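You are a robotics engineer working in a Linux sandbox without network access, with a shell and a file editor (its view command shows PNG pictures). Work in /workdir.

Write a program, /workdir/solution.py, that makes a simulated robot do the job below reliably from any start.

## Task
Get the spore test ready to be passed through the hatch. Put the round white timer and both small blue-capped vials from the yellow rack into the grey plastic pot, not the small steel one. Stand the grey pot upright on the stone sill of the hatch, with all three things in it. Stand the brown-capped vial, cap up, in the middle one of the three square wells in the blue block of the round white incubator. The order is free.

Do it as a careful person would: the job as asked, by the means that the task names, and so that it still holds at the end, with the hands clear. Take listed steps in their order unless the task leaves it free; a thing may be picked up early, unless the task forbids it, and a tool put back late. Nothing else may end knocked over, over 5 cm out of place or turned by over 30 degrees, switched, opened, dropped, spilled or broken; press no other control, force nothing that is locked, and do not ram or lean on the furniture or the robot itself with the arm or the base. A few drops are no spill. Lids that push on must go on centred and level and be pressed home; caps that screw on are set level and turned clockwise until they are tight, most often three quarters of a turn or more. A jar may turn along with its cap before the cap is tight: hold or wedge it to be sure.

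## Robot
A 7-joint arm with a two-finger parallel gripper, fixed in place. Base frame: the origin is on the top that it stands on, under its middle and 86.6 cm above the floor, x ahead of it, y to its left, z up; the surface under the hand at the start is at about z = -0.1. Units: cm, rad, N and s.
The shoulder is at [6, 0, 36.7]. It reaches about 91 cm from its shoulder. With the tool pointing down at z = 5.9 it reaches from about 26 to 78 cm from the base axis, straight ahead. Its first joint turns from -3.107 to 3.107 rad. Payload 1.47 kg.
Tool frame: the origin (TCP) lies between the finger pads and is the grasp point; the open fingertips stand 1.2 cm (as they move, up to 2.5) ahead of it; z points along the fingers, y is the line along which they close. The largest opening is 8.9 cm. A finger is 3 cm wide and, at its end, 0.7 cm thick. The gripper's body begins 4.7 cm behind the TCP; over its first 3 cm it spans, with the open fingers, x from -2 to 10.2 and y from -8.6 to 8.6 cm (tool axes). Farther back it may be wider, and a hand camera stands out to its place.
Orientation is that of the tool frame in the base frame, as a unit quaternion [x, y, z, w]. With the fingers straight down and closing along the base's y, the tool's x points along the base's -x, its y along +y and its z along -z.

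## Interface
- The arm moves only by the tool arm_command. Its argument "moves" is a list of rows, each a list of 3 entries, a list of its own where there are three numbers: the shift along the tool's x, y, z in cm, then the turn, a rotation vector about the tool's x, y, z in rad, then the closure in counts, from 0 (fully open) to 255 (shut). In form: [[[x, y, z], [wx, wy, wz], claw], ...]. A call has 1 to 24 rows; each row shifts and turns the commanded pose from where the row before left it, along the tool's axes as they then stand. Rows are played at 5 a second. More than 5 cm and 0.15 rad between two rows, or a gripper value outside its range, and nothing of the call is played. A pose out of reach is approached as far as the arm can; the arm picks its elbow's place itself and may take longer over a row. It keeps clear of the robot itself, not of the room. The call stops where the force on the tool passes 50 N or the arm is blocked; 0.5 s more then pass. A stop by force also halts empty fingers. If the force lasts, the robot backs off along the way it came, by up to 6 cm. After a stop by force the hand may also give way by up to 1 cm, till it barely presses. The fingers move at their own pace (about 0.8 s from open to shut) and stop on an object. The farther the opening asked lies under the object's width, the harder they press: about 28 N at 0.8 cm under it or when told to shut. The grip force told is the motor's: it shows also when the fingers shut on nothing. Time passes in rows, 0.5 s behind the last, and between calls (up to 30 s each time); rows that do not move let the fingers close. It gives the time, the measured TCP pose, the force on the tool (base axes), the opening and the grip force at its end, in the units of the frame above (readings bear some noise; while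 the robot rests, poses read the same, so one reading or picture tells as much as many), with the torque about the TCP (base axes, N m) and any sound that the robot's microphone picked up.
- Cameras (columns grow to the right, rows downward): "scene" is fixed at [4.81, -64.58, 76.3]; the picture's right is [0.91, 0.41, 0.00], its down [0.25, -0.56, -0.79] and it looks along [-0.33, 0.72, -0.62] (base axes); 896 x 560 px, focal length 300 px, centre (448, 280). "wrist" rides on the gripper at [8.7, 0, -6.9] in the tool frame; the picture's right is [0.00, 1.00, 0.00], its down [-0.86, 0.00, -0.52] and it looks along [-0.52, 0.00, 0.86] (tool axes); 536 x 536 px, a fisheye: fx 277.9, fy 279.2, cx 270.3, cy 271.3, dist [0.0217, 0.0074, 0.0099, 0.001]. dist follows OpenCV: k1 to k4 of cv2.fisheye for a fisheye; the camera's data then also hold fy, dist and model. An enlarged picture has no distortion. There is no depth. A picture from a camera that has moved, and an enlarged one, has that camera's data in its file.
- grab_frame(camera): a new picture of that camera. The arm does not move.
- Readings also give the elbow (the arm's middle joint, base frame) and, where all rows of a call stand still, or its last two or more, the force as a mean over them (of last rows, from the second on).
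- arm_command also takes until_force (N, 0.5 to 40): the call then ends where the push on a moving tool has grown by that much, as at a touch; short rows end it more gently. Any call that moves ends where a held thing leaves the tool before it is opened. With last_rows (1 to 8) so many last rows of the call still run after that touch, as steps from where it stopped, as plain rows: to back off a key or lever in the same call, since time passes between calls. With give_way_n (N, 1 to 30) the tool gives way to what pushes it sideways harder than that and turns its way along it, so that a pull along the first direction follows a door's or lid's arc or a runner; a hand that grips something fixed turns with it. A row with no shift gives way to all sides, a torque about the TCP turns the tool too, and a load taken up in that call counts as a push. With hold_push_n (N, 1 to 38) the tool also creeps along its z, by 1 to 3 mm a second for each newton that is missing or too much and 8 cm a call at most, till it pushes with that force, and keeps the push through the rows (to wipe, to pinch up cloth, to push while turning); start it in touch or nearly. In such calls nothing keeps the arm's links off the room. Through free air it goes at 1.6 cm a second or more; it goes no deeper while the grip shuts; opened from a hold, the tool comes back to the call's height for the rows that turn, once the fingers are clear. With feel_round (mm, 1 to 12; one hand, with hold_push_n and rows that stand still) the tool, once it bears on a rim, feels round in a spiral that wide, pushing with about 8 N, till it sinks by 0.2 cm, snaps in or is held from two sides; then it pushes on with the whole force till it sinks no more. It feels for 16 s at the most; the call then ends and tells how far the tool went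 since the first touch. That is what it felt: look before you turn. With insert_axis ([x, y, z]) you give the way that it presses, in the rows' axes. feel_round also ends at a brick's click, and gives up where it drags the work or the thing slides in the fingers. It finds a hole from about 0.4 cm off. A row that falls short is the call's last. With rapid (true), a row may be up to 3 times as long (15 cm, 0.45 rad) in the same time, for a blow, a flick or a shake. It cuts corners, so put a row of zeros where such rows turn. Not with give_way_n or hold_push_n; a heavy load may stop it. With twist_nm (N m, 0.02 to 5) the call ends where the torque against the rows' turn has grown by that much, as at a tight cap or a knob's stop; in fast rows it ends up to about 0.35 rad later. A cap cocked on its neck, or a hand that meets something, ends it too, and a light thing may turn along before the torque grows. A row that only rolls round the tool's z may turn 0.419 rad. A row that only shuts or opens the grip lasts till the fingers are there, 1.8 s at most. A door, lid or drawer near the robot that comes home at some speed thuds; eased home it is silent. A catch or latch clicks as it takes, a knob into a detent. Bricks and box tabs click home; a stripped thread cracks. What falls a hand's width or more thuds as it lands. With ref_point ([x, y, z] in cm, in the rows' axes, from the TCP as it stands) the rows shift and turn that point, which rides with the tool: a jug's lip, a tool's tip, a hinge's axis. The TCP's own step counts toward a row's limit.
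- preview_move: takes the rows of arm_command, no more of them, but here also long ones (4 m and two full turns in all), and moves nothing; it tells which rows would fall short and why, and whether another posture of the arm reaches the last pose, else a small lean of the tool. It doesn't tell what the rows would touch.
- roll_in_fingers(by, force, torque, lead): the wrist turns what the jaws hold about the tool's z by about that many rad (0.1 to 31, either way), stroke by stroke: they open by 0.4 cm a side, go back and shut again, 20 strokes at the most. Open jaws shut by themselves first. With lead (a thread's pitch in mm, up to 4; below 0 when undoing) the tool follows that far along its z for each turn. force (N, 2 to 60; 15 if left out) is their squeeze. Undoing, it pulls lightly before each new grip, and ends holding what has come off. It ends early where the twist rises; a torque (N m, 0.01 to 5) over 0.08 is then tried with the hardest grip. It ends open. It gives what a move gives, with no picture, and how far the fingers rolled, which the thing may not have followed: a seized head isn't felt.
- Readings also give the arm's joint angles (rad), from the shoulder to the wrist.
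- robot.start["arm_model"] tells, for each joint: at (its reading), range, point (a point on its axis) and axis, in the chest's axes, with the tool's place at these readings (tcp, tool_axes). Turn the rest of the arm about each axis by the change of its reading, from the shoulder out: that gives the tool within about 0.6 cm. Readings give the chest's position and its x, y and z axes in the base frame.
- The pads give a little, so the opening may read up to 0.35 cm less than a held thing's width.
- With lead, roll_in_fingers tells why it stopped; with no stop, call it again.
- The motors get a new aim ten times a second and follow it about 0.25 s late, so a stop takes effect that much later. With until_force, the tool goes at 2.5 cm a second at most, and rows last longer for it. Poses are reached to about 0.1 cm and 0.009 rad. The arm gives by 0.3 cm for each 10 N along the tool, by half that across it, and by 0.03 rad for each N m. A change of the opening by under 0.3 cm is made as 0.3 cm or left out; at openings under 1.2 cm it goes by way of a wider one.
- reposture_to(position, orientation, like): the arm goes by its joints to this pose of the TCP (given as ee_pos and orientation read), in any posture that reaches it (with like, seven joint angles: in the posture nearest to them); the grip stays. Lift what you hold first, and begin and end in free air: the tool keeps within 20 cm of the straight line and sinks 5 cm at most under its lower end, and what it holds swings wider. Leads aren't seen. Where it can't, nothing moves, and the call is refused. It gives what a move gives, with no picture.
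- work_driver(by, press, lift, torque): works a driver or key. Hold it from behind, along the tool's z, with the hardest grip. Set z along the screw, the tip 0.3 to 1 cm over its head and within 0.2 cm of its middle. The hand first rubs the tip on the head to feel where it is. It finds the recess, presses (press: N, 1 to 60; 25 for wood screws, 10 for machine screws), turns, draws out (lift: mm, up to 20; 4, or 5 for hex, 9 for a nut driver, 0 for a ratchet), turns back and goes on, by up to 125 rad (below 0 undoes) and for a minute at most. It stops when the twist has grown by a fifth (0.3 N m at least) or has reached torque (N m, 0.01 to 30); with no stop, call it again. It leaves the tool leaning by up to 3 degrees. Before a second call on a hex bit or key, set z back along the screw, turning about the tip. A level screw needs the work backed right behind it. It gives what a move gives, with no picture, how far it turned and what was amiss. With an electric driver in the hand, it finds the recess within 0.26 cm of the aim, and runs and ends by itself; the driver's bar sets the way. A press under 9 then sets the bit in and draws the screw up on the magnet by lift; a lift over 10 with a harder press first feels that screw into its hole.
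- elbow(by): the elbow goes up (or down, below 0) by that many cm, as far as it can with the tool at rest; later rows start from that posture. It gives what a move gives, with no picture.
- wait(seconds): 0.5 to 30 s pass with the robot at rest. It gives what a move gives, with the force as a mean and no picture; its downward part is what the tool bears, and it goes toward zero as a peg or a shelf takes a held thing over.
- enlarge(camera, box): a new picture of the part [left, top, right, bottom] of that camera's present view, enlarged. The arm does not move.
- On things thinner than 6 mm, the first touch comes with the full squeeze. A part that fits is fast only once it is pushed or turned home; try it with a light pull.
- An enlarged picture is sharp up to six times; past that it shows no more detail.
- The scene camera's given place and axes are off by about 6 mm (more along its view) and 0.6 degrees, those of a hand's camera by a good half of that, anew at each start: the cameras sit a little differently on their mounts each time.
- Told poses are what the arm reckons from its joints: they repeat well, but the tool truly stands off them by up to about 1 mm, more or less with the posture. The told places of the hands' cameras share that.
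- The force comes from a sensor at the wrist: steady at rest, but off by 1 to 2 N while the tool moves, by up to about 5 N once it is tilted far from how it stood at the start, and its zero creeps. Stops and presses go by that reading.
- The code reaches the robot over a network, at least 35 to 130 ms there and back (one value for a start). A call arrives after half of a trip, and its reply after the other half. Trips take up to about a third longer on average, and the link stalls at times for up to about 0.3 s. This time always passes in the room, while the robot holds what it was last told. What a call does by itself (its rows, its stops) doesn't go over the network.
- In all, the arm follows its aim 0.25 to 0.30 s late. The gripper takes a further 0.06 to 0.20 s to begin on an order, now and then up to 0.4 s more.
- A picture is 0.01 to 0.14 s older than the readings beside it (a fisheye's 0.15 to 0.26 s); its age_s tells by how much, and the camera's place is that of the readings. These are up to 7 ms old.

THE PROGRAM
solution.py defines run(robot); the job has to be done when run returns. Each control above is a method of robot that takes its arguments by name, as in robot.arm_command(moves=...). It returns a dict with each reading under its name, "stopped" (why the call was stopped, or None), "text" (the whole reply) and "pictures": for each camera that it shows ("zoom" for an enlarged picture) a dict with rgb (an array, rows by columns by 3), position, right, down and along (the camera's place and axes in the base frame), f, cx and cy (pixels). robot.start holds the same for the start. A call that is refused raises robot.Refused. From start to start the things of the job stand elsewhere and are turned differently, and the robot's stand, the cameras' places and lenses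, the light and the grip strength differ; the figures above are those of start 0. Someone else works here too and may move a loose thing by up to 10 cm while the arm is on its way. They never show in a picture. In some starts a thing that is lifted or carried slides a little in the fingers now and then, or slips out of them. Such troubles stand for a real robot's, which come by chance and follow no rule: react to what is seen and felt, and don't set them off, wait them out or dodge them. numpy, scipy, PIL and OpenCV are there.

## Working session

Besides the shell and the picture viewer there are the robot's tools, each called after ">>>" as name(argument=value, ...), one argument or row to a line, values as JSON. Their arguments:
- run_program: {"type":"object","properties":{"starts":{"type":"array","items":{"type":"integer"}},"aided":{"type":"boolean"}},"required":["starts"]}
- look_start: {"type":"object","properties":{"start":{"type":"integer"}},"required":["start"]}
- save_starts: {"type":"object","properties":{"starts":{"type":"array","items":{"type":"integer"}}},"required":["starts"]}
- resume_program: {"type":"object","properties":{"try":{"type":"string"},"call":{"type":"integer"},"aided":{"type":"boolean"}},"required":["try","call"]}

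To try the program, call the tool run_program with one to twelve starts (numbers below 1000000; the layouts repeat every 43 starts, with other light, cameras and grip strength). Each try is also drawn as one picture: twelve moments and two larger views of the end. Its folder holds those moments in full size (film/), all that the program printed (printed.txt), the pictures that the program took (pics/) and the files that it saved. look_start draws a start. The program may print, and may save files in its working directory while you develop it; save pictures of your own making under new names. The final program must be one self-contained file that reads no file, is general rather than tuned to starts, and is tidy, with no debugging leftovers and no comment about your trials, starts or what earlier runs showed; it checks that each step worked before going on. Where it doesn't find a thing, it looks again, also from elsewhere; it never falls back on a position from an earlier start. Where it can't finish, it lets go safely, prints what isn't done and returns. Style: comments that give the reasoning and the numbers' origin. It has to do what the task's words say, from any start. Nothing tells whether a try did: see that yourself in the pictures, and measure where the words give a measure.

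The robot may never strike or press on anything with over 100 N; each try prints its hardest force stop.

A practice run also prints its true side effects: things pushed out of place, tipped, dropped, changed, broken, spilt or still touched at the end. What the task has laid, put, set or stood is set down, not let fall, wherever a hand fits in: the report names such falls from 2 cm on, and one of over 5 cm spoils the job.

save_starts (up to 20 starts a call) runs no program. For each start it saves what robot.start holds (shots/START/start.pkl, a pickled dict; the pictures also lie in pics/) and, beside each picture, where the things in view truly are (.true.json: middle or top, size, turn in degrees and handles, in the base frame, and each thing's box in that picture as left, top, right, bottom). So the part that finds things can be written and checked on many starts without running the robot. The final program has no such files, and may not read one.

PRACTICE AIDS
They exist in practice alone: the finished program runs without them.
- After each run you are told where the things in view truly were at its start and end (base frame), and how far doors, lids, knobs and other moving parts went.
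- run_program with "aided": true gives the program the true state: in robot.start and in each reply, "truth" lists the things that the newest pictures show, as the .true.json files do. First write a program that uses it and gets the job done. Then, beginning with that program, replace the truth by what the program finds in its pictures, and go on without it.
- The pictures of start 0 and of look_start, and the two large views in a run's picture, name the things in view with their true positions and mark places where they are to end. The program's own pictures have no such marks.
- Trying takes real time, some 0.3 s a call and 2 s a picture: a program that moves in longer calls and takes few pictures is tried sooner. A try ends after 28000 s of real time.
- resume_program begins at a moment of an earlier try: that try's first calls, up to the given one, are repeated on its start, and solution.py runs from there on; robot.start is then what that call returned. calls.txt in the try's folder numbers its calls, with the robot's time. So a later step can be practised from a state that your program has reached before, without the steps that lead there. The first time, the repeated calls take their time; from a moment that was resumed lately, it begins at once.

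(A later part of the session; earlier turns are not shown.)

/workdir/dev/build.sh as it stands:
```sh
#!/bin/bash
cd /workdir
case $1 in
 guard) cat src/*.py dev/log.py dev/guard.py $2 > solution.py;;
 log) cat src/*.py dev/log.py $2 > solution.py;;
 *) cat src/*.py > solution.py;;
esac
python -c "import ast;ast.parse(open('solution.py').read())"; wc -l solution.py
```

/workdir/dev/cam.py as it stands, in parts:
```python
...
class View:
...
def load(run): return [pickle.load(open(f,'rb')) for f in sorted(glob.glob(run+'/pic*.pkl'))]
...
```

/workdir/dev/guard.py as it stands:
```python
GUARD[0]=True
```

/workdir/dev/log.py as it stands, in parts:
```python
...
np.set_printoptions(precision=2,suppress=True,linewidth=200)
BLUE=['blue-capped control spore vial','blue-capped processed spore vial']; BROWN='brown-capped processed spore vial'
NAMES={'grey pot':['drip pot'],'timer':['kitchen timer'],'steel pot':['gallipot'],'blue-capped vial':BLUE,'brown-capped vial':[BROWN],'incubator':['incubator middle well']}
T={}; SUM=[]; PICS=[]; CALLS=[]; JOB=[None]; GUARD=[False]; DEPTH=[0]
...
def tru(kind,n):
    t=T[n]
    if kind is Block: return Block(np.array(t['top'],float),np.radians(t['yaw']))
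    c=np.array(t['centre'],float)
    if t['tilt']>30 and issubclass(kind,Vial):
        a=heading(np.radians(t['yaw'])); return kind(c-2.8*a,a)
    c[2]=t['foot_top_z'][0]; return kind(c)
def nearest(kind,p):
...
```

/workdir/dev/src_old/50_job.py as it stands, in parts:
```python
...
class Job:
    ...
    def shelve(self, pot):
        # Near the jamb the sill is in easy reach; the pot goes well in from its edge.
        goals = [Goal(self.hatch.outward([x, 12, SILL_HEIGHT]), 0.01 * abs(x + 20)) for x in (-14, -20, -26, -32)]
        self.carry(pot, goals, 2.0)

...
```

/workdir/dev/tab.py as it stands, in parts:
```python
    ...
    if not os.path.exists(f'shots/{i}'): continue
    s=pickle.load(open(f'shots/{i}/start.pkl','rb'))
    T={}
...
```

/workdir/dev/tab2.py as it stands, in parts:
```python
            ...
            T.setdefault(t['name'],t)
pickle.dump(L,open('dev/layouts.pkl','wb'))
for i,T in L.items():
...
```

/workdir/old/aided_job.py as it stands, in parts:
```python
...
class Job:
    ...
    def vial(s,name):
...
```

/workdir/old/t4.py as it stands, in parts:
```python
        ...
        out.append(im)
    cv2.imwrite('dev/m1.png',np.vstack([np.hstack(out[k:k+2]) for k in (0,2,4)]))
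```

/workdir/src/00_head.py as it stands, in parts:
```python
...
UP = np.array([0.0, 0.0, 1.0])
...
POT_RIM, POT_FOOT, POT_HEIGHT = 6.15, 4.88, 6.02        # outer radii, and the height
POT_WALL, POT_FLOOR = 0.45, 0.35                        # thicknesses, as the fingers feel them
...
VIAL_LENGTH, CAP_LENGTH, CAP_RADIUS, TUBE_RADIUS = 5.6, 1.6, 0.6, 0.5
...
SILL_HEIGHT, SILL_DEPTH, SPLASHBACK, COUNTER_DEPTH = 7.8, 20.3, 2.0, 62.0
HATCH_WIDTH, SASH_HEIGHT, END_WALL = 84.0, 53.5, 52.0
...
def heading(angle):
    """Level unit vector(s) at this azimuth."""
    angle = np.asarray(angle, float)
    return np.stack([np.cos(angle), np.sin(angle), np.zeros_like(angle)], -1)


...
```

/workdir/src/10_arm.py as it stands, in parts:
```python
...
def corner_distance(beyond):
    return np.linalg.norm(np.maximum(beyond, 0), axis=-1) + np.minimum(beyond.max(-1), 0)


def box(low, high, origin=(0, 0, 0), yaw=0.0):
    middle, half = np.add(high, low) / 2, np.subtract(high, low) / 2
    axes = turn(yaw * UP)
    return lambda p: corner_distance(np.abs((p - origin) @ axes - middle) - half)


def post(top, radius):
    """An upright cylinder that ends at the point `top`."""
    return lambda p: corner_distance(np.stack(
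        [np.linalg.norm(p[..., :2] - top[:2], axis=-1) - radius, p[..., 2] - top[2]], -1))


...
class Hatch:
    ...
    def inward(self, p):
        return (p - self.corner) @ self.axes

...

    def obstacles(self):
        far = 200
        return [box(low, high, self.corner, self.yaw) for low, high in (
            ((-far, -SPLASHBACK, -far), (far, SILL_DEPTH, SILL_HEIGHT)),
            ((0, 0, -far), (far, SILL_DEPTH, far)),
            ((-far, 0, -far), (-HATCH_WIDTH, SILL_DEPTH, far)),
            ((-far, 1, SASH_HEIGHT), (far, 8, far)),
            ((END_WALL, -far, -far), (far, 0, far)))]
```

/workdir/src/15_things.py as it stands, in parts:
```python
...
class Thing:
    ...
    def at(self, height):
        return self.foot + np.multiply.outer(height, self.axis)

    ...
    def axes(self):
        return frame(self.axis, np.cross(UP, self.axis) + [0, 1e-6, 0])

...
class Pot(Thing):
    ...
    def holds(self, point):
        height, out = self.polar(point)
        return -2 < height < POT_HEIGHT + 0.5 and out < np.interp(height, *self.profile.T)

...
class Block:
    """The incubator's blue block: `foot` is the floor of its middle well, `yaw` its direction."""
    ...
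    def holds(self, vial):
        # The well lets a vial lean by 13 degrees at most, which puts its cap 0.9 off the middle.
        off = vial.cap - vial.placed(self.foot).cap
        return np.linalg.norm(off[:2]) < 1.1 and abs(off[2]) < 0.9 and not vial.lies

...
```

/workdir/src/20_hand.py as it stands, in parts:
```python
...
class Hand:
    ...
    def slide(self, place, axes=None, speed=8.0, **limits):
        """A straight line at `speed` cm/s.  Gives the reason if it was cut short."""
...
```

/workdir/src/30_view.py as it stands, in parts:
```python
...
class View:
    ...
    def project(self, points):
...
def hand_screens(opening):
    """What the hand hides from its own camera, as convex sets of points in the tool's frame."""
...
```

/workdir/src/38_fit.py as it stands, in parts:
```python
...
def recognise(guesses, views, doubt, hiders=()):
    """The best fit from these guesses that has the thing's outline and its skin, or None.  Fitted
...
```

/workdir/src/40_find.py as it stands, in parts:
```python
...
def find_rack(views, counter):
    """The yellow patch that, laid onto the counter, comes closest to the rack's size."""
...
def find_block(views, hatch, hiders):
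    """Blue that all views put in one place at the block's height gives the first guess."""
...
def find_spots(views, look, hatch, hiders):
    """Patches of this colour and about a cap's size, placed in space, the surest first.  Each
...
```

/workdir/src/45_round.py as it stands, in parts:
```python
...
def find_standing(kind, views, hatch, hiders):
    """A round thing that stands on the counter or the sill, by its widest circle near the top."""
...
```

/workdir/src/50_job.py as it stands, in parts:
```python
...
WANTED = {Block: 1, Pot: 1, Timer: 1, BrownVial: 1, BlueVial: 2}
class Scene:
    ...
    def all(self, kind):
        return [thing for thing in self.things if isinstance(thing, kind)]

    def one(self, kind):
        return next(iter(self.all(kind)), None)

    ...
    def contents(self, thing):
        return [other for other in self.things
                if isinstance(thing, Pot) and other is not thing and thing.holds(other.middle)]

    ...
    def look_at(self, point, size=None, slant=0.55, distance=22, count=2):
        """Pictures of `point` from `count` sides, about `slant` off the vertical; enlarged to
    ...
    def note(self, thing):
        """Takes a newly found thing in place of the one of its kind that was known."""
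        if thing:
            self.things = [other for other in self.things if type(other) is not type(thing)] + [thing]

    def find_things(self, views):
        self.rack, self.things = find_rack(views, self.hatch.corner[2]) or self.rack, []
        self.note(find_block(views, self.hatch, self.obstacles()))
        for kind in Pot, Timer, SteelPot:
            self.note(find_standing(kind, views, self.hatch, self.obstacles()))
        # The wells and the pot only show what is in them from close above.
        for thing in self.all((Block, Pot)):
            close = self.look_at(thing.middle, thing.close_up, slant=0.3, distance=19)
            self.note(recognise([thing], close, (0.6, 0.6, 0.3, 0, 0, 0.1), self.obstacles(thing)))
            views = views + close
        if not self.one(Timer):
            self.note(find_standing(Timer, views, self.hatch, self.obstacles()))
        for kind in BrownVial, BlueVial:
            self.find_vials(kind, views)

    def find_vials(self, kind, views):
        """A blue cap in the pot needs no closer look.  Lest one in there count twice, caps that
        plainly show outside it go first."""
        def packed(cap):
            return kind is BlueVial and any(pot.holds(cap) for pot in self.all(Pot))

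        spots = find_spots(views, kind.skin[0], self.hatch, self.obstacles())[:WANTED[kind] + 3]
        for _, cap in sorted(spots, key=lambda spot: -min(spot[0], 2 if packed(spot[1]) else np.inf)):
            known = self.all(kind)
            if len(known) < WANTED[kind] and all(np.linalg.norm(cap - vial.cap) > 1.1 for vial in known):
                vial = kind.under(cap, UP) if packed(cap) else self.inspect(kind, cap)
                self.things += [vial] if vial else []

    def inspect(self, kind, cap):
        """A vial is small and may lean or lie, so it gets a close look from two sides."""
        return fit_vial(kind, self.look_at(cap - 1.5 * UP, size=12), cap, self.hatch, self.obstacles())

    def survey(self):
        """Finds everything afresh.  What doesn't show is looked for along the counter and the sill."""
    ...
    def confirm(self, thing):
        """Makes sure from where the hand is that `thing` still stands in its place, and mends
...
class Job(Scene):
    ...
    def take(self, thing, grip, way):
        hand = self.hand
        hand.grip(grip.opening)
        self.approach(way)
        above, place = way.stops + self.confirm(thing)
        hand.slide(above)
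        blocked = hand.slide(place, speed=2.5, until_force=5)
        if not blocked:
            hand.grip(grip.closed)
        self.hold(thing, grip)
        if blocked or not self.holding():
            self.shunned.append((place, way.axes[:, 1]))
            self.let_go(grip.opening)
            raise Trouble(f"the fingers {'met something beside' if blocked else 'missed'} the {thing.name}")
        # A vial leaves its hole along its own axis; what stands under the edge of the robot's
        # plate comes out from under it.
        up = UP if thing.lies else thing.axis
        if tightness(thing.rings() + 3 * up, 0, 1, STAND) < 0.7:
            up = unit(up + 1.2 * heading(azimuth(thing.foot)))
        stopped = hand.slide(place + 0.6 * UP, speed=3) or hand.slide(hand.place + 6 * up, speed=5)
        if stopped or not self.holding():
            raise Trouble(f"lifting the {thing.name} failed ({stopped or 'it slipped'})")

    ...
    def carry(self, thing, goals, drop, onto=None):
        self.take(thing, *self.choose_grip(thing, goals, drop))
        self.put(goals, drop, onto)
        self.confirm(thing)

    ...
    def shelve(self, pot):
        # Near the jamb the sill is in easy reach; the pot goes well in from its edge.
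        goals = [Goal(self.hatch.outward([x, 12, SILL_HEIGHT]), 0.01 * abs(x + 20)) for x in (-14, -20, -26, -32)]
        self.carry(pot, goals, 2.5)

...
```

View /workdir/runs/014_start20/film.png

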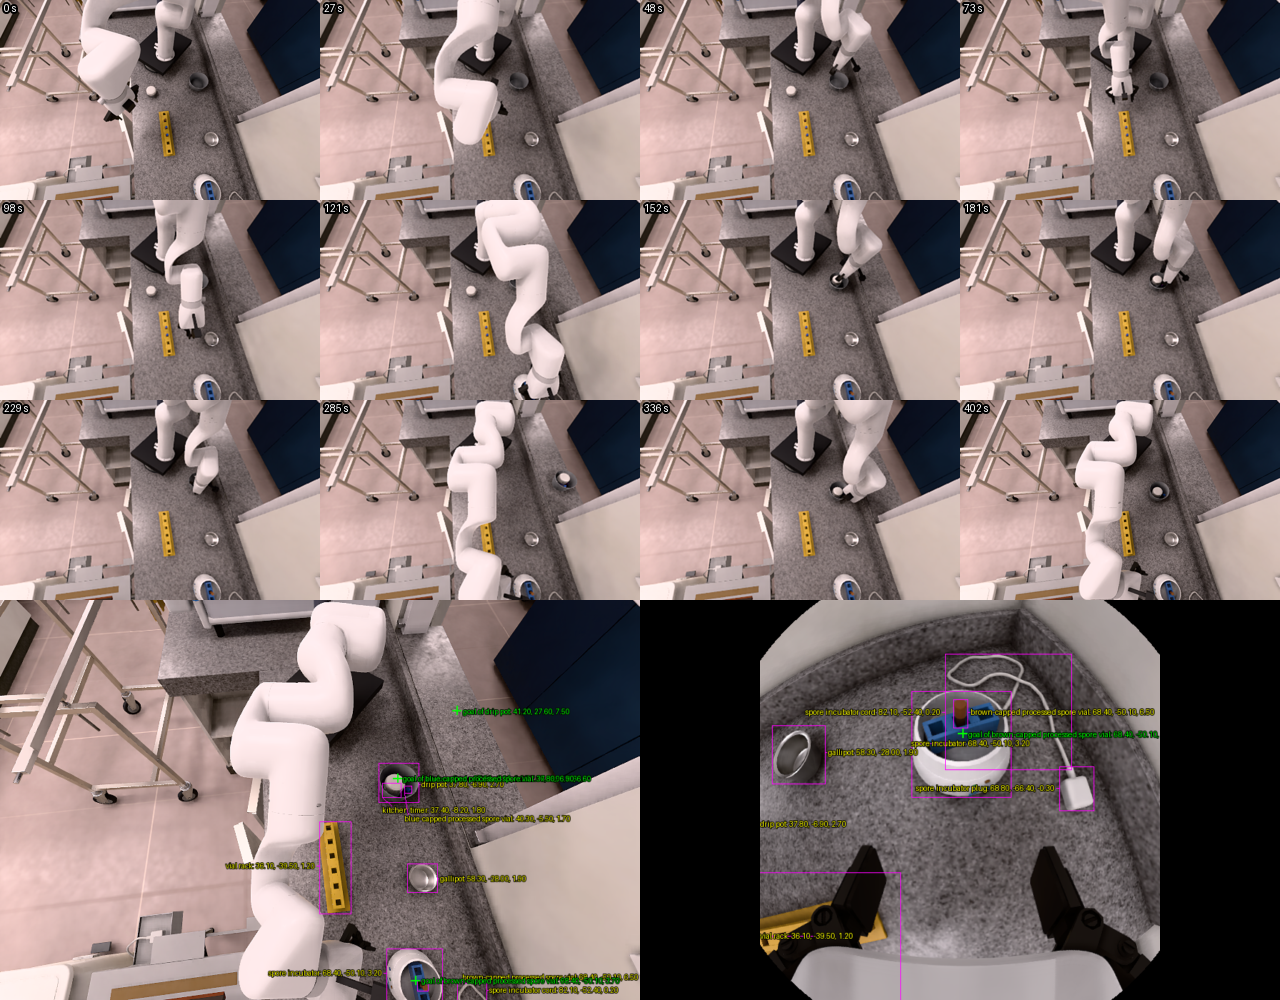

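```bash
cd /workdir && python - <<'EOF'
p='/workdir/src/10_arm.py'; s=open(p).read()
a='''        far = 200
        return [box(low, high, self.corner, self.yaw) for low, high in (
'''
assert a in s
s=s.replace(a,'''        # The counter is told half a centimetre low, as fingertips must come close to it.
        far = 200
        return [box(low, high, self.corner, self.yaw) for low, high in (
            ((-far, -far, -far), (far, far, -0.5)),
''')
s=s.replace('''    def obstacles(self):
        # The counter''','''    def bears(self, pot):
        x, y, z = self.inward(pot.foot)
        return (pot.axis[2] > 0.99 and abs(z - SILL_HEIGHT) < 1
                and -HATCH_WIDTH + 8 < x < -8 and POT_FOOT + 2 < y < SILL_DEPTH - POT_FOOT)

    def obstacles(self):
        # The counter''')
open(p,'w').write(s)
EOF
cat > dev/ed.py <<'EOF'
def sub(f,a,b,n=1):
    p='/workdir/src/'+f; s=open(p).read(); assert s.count(a)==n,(f,s.count(a),a[:60]); open(p,'w').write(s.replace(a,b))
def between(f,a,b,new):
    p='/workdir/src/'+f; s=open(p).read(); i=s.index(a); j=s.index(b,i+1) if b else len(s); open(p,'w').write(s[:i]+new+s[j:])
EOF
cat > dev/keep.sh <<'EOF'
#!/bin/bash
# keeps the program's pictures of all logged runs under data/
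cd /workdir; mkdir -p data
for r in runs/*/; do n=$(basename $r); if [ -d $r/pics ] && [ -f $r/log.pkl ] && [ ! -d data/$n ]; then mkdir data/$n; cp $r/pics/* $r/log.pkl data/$n/; fi; done
EOF
chmod +x dev/keep.sh; dev/keep.sh; ls data
cat > dev/lib.py <<'EOF'
import sys,os,glob,json,pickle,time,copy
os.chdir('/workdir')
for _f in sorted(glob.glob('src/*.py')): exec(compile(open(_f).read(),_f,'exec'))
np.set_printoptions(precision=2,suppress=True,linewidth=180)
LAY=pickle.load(open('dev/layouts.pkl','rb'))
BLUE=['blue-capped control spore vial','blue-capped processed spore vial']; BROWN='brown-capped processed spore vial'
NAMES={'grey pot':['drip pot'],'timer':['kitchen timer'],'steel pot':['gallipot'],'blue-capped vial':BLUE,'brown-capped vial':[BROWN],'incubator':['incubator middle well']}
SHORT={BLUE[0]:'ctl',BLUE[1]:'blu',BROWN:'brn','drip pot':'pot','kitchen timer':'tim','gallipot':'stl','incubator middle well':'blk'}
def start(i): return pickle.load(open(f'shots/{i}/start.pkl','rb'))
def picture(png):
    P=json.load(open(png[:-4]+'.json')); P['rgb']=np.ascontiguousarray(cv2.imread(png)[...,::-1]); return P
def sheet(ims,cols,out='dev/m1.png',scale=1.0):
    ims=[np.dstack([i]*3) if i.ndim==2 else i for i in ims]
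    h=max(i.shape[0] for i in ims); w=max(i.shape[1] for i in ims); rows=(len(ims)+cols-1)//cols
    M=np.zeros((rows*h,cols*w,3),np.uint8)
    for k,i in enumerate(ims): M[k//cols*h:k//cols*h+i.shape[0],k%cols*w:k%cols*w+i.shape[1]]=np.clip(i,0,255)
    if scale!=1: M=cv2.resize(M,None,fx=scale,fy=scale,interpolation=cv2.INTER_AREA if scale<1 else cv2.INTER_CUBIC)
    cv2.imwrite(out,M[...,::-1])
RUNS=sorted(glob.glob('data/*'))
class Run:
    def __init__(s,d):
        if not os.path.isdir(d): d=glob.glob('data/*'+d)[-1]
        s.dir=d; s.name=os.path.basename(d).replace('start',''); L=pickle.load(open(d+'/log.pkl','rb')); s.pics,s.calls,s.fix=L['pics'],L['calls'],L['fix']
        s.files=sorted(f for f in glob.glob(d+'/*.png') if not os.path.basename(f).startswith('000')); s.cache={}; s.hatch=s.de(L['hatch'])
        s.files.sort(key=lambda f:int(os.path.basename(f).split('_')[0]))
    def view(s,k):
        if k not in s.cache:
            p=s.pics[k]; place,axes=p['pose']
            v=s.cache[k]=View(picture(s.files[k]),s.fix,[place+x@axes.T for x in hand_screens(p['opening'])]+p['screens']); v.index=k
        return s.cache[k]
    def de(s,o):
        t=o[0]
        if t=='view':
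            v=s.view(o[1]); v.place,v.axes=o[2],o[3]; return v
        if t=='type': return globals()[o[1]]
        if t=='obj':
            x=object.__new__(globals()[o[1]]); vars(x).update(copy.deepcopy(o[2])); return x
        if t=='list': return [s.de(x) for x in o[1]]
        if t=='dist': return s.de(o[1]).distance
        if t=='closure':
            c=o[1]
            if 'top' in c: return post(c['top'],c['radius'])
            return lambda p: corner_distance(np.abs((p-c['origin'])@c['axes']-c['middle'])-c['half'])
        return o[1]
    def args(s,c): return [s.de(a) for a in c['args']]
def tru(T,kind,n):
    t=T[n]
    if kind is Block: return Block(np.array(t['top'],float),np.radians(t['yaw']))
    c=np.array(t['centre'],float)
    if issubclass(kind,Vial):
        a=heading(np.radians(t['yaw'])) if t['tilt']>70 else UP; return kind(c-2.8*a,a)
    c[2]=t['foot_top_z'][0]; return kind(c)
def nearest(T,kind,p):
    c=[(n,tru(T,kind,n)) for n in NAMES[kind.name] if n in T]
    return min(c,key=lambda x:np.linalg.norm(x[1].middle-p)) if c else (None,None)
def crop(v,middle,size,out=400,pts=None,cols=None,img=None,text=None):
    c=v.project(middle); r=np.abs(v.project(middle+size/2*np.vstack([v.axes.T,-v.axes.T])[[0,1,3,4]])-c).max(); s=out/(2*r)
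    M=np.array([[s,0,out/2-s*c[0]],[0,s,out/2-s*c[1]]]); im=cv2.warpAffine(v.rgb if img is None else img,M,(out,out),flags=cv2.INTER_CUBIC)
    if pts is not None and len(pts):
        for k,p in enumerate(v.project(pts)@M[:,:2].T+M[:,2]): cv2.circle(im,(int(round(p[0])),int(round(p[1]))),1,(255,0,0) if cols is None else cols[k],-1)
    if text: cv2.putText(im,text,(2,12),0,0.4,(0,255,0),1,cv2.LINE_AA)
    return im
def share(): return RUNS[int(sys.argv[1])::int(sys.argv[2])] if len(sys.argv)>2 else RUNS
EOF
cat > /tmp/a.py <<'EOF'
exec(open('/workdir/dev/lib.py').read())
R=Run('014_start20'); last=None
for k,p in enumerate(R.pics):
    s=[(SHORT[n],p['truth'][n]['centre'],p['truth'][n]['tilt']) for n in BLUE+['drip pot']]
    if s!=last: print(k,p['clock'],p['stack'][2:4],s)
    last=s
for i,c in enumerate(R.calls):
    if c['name']=='find_spots' and i>20: print(i,c['args'][1][1],[(round(float(v),1),p.round(1).tolist()) for v,p in R.de(c['result'])])
    if c['name']=='fit_vial' and i>20: print(i,c['args'][0],c['args'][2],c['result'])
sheet([R.view(k).rgb for k in (22,24,25,27,28,29,30,39,40,41,42,43)],4,scale=0.6)
EOF
OMP_NUM_THREADS=1 python /tmp/a.py
```

```text
014_start20
014_start23
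0 4.1 ['survey', 'work'] [('ctl', [34.7, -38.0, 3.1], 0), ('blu', [37.6, -41.0, 3.1], 0), ('pot', [33.9, -0.8, 2.7], 0)]
23 170.8 ['confirm', 'put'] [('ctl', [37.2, 0.4, 10.7], 0), ('blu', [37.6, -41.0, 3.1], 0), ('pot', [33.9, -0.8, 2.7], 0)]
24 184.4 ['confirm', 'carry'] [('ctl', [37.2, 0.4, 2.9], 0), ('blu', [37.6, -41.0, 3.1], 0), ('pot', [33.9, -0.8, 2.7], 0)]
26 204.7 ['confirm', 'put'] [('ctl', [37.2, 0.4, 2.9], 0), ('blu', [37.2, -2.7, 10.9], 1), ('pot', [33.9, -0.8, 2.7], 0)]
27 217.6 ['confirm', 'carry'] [('ctl', [37.4, 0.2, 2.9], 0), ('blu', [37.3, -2.8, 2.9], 0), ('pot', [34.0, -1.0, 2.7], 0)]
29 244.9 ['confirm', 'carry'] [('ctl', [59.0, 11.0, 8.4], 88), ('blu', [57.3, 7.3, 10.7], 22), ('pot', [56.0, 10.8, 10.5], 0)]
43 341.0 ['confirm', 'carry'] [('ctl', [37.3, -3.8, 0.6], 88), ('blu', [40.3, -5.5, 1.7], 64), ('pot', [37.8, -6.9, 2.7], 0)]
34 brown [(5.0, [68.4, -50.1, 8.3])]
35 ('type', 'BrownVial') ('raw', array([ 68.37, -50.06,   8.34])) ('obj', 'BrownVial', {'foot': array([ 68.47, -50.11,   3.52]), 'axis': array([0., 0., 1.])})
36 blue [(4.5, [57.5, 6.5, 13.1]), (0.9, [59.2, 8.2, 7.3])]
46 brown [(5.0, [68.4, -50.0, 8.5])]
47 ('type', 'BrownVial') ('raw', array([ 68.42, -50.03,   8.49])) ('obj', 'BrownVial', {'foot': array([ 68.46, -50.11,   3.5 ]), 'axis': array([0., 0., 1.])})
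48 blue [(6.0, [42.3, -6.3, 2.8]), (1.3, [40.1, -3.6, 1.4]), (0.3, [38.5, -3.5, 0.2])]
```

View /workdir/dev/m1.png

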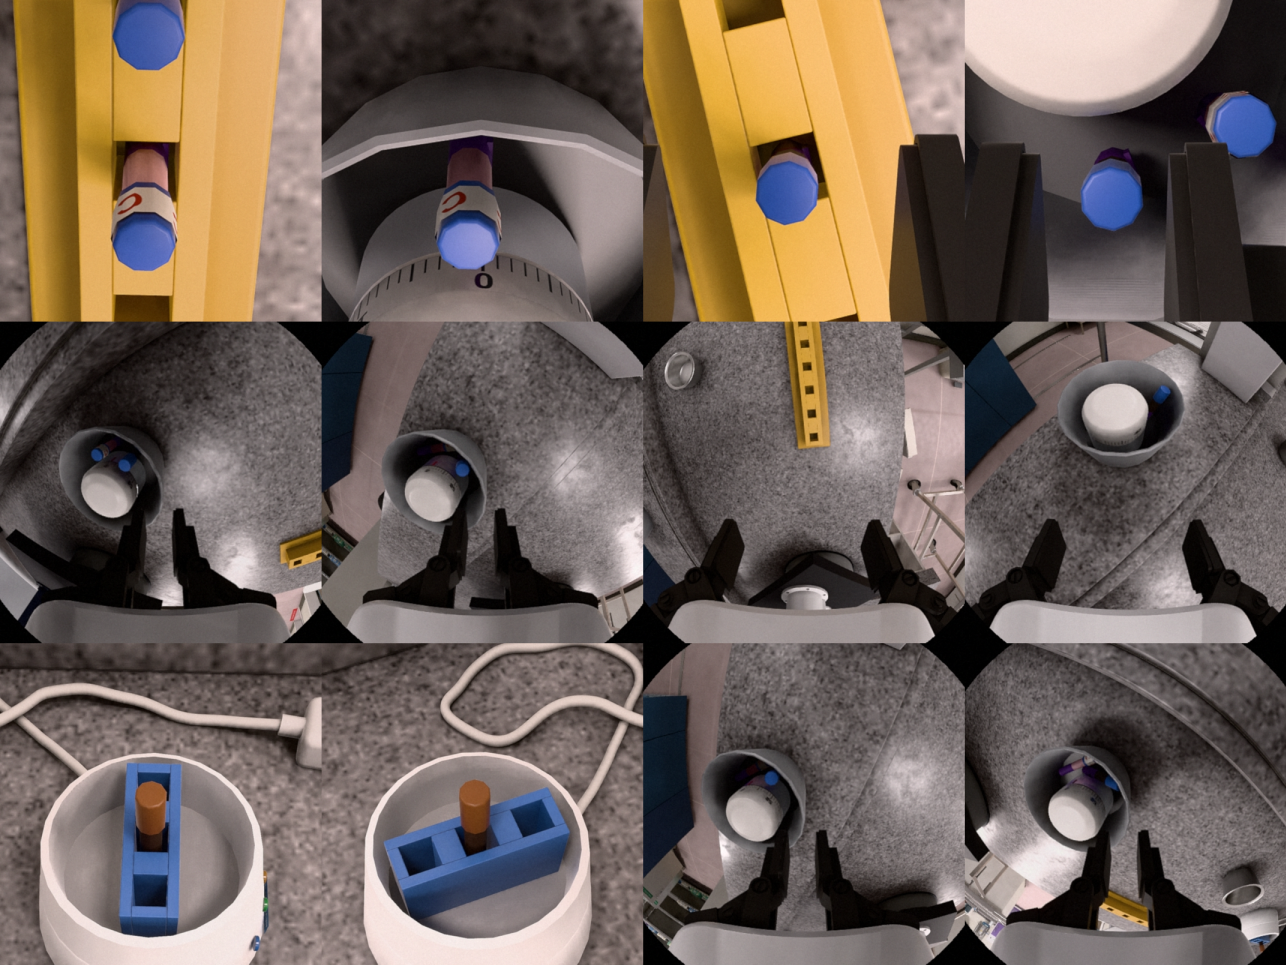

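```bash
cd /workdir && python - <<'EOF'
exec(open('dev/ed.py').read())
between('50_job.py','    def find_things(self, views):','    def inspect(self','''    def find_things(self, views):
        packed = Counter(type(thing) for thing in self.contents(self.one(Pot)))
        self.rack, self.things = find_rack(views, self.hatch.corner[2]) or self.rack, []
        self.note(find_block(views, self.hatch, self.obstacles()))
        for kind in Pot, Timer, SteelPot:
            self.note(find_standing(kind, views, self.hatch, self.obstacles()))
        # The wells and the pot only show what is in them from close above.
        for thing in self.all((Block, Pot)):
            close = self.look_at(thing.middle, thing.close_up, slant=0.3, distance=19)
            self.note(recognise([thing], close, (0.6, 0.6, 0.3, 0, 0, 0.1), self.obstacles(thing)))
            views = views + close
        self.note(find_standing(Timer, views, self.hatch, self.obstacles(self.one(Timer))))
        for kind in BrownVial, BlueVial:
            self.find_vials(kind, views, packed[kind])

    def find_vials(self, kind, views, packed):
        """Blue caps in the pot need no closer look, and of the `packed` ones some may lie hidden
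        on its floor.  Still, a cap that plainly shows outside the pot goes before them."""
        pot = kind is BlueVial and self.one(Pot)
        spots = find_spots(views, kind.skin[0], self.hatch, self.obstacles())
        inside, outside = [], []
        if pot:
            inside = [kind(np.r_[cap[:2], pot.at(POT_FLOOR)[2]]) for _, cap in spots if pot.holds(cap)]
            inside += [kind(pot.at(POT_FLOOR + CAP_RADIUS), heading(k)) for k in range(len(inside), packed)]
            spots = [(votes, cap) for votes, cap in spots if not pot.holds(cap)]
        for votes, cap in spots[:WANTED[kind] + 2]:
            if (len(outside) + len(inside) * (votes < 2) < WANTED[kind]
                    and all(np.linalg.norm(cap - vial.cap) > 1.1 for vial in outside)):
                outside += filter(None, [self.inspect(kind, cap)])
                self.things += [vial for vial in outside if vial not in self.things]
        self.things += inside[:WANTED[kind] - len(outside)]

''')
sub('50_job.py','''        blocked = hand.slide(place, speed=2.5, until_force=5)
        if not blocked:
''','''        blocked = hand.slide(place, speed=2.5, until_force=5)
        if not blocked:
            self.confirm(thing)
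''')
sub('50_job.py','self.carry(pot, goals, 2.5)','self.carry(pot, goals, 2.0)')
EOF
dev/build.sh guard
```

```text
1558 solution.py
```

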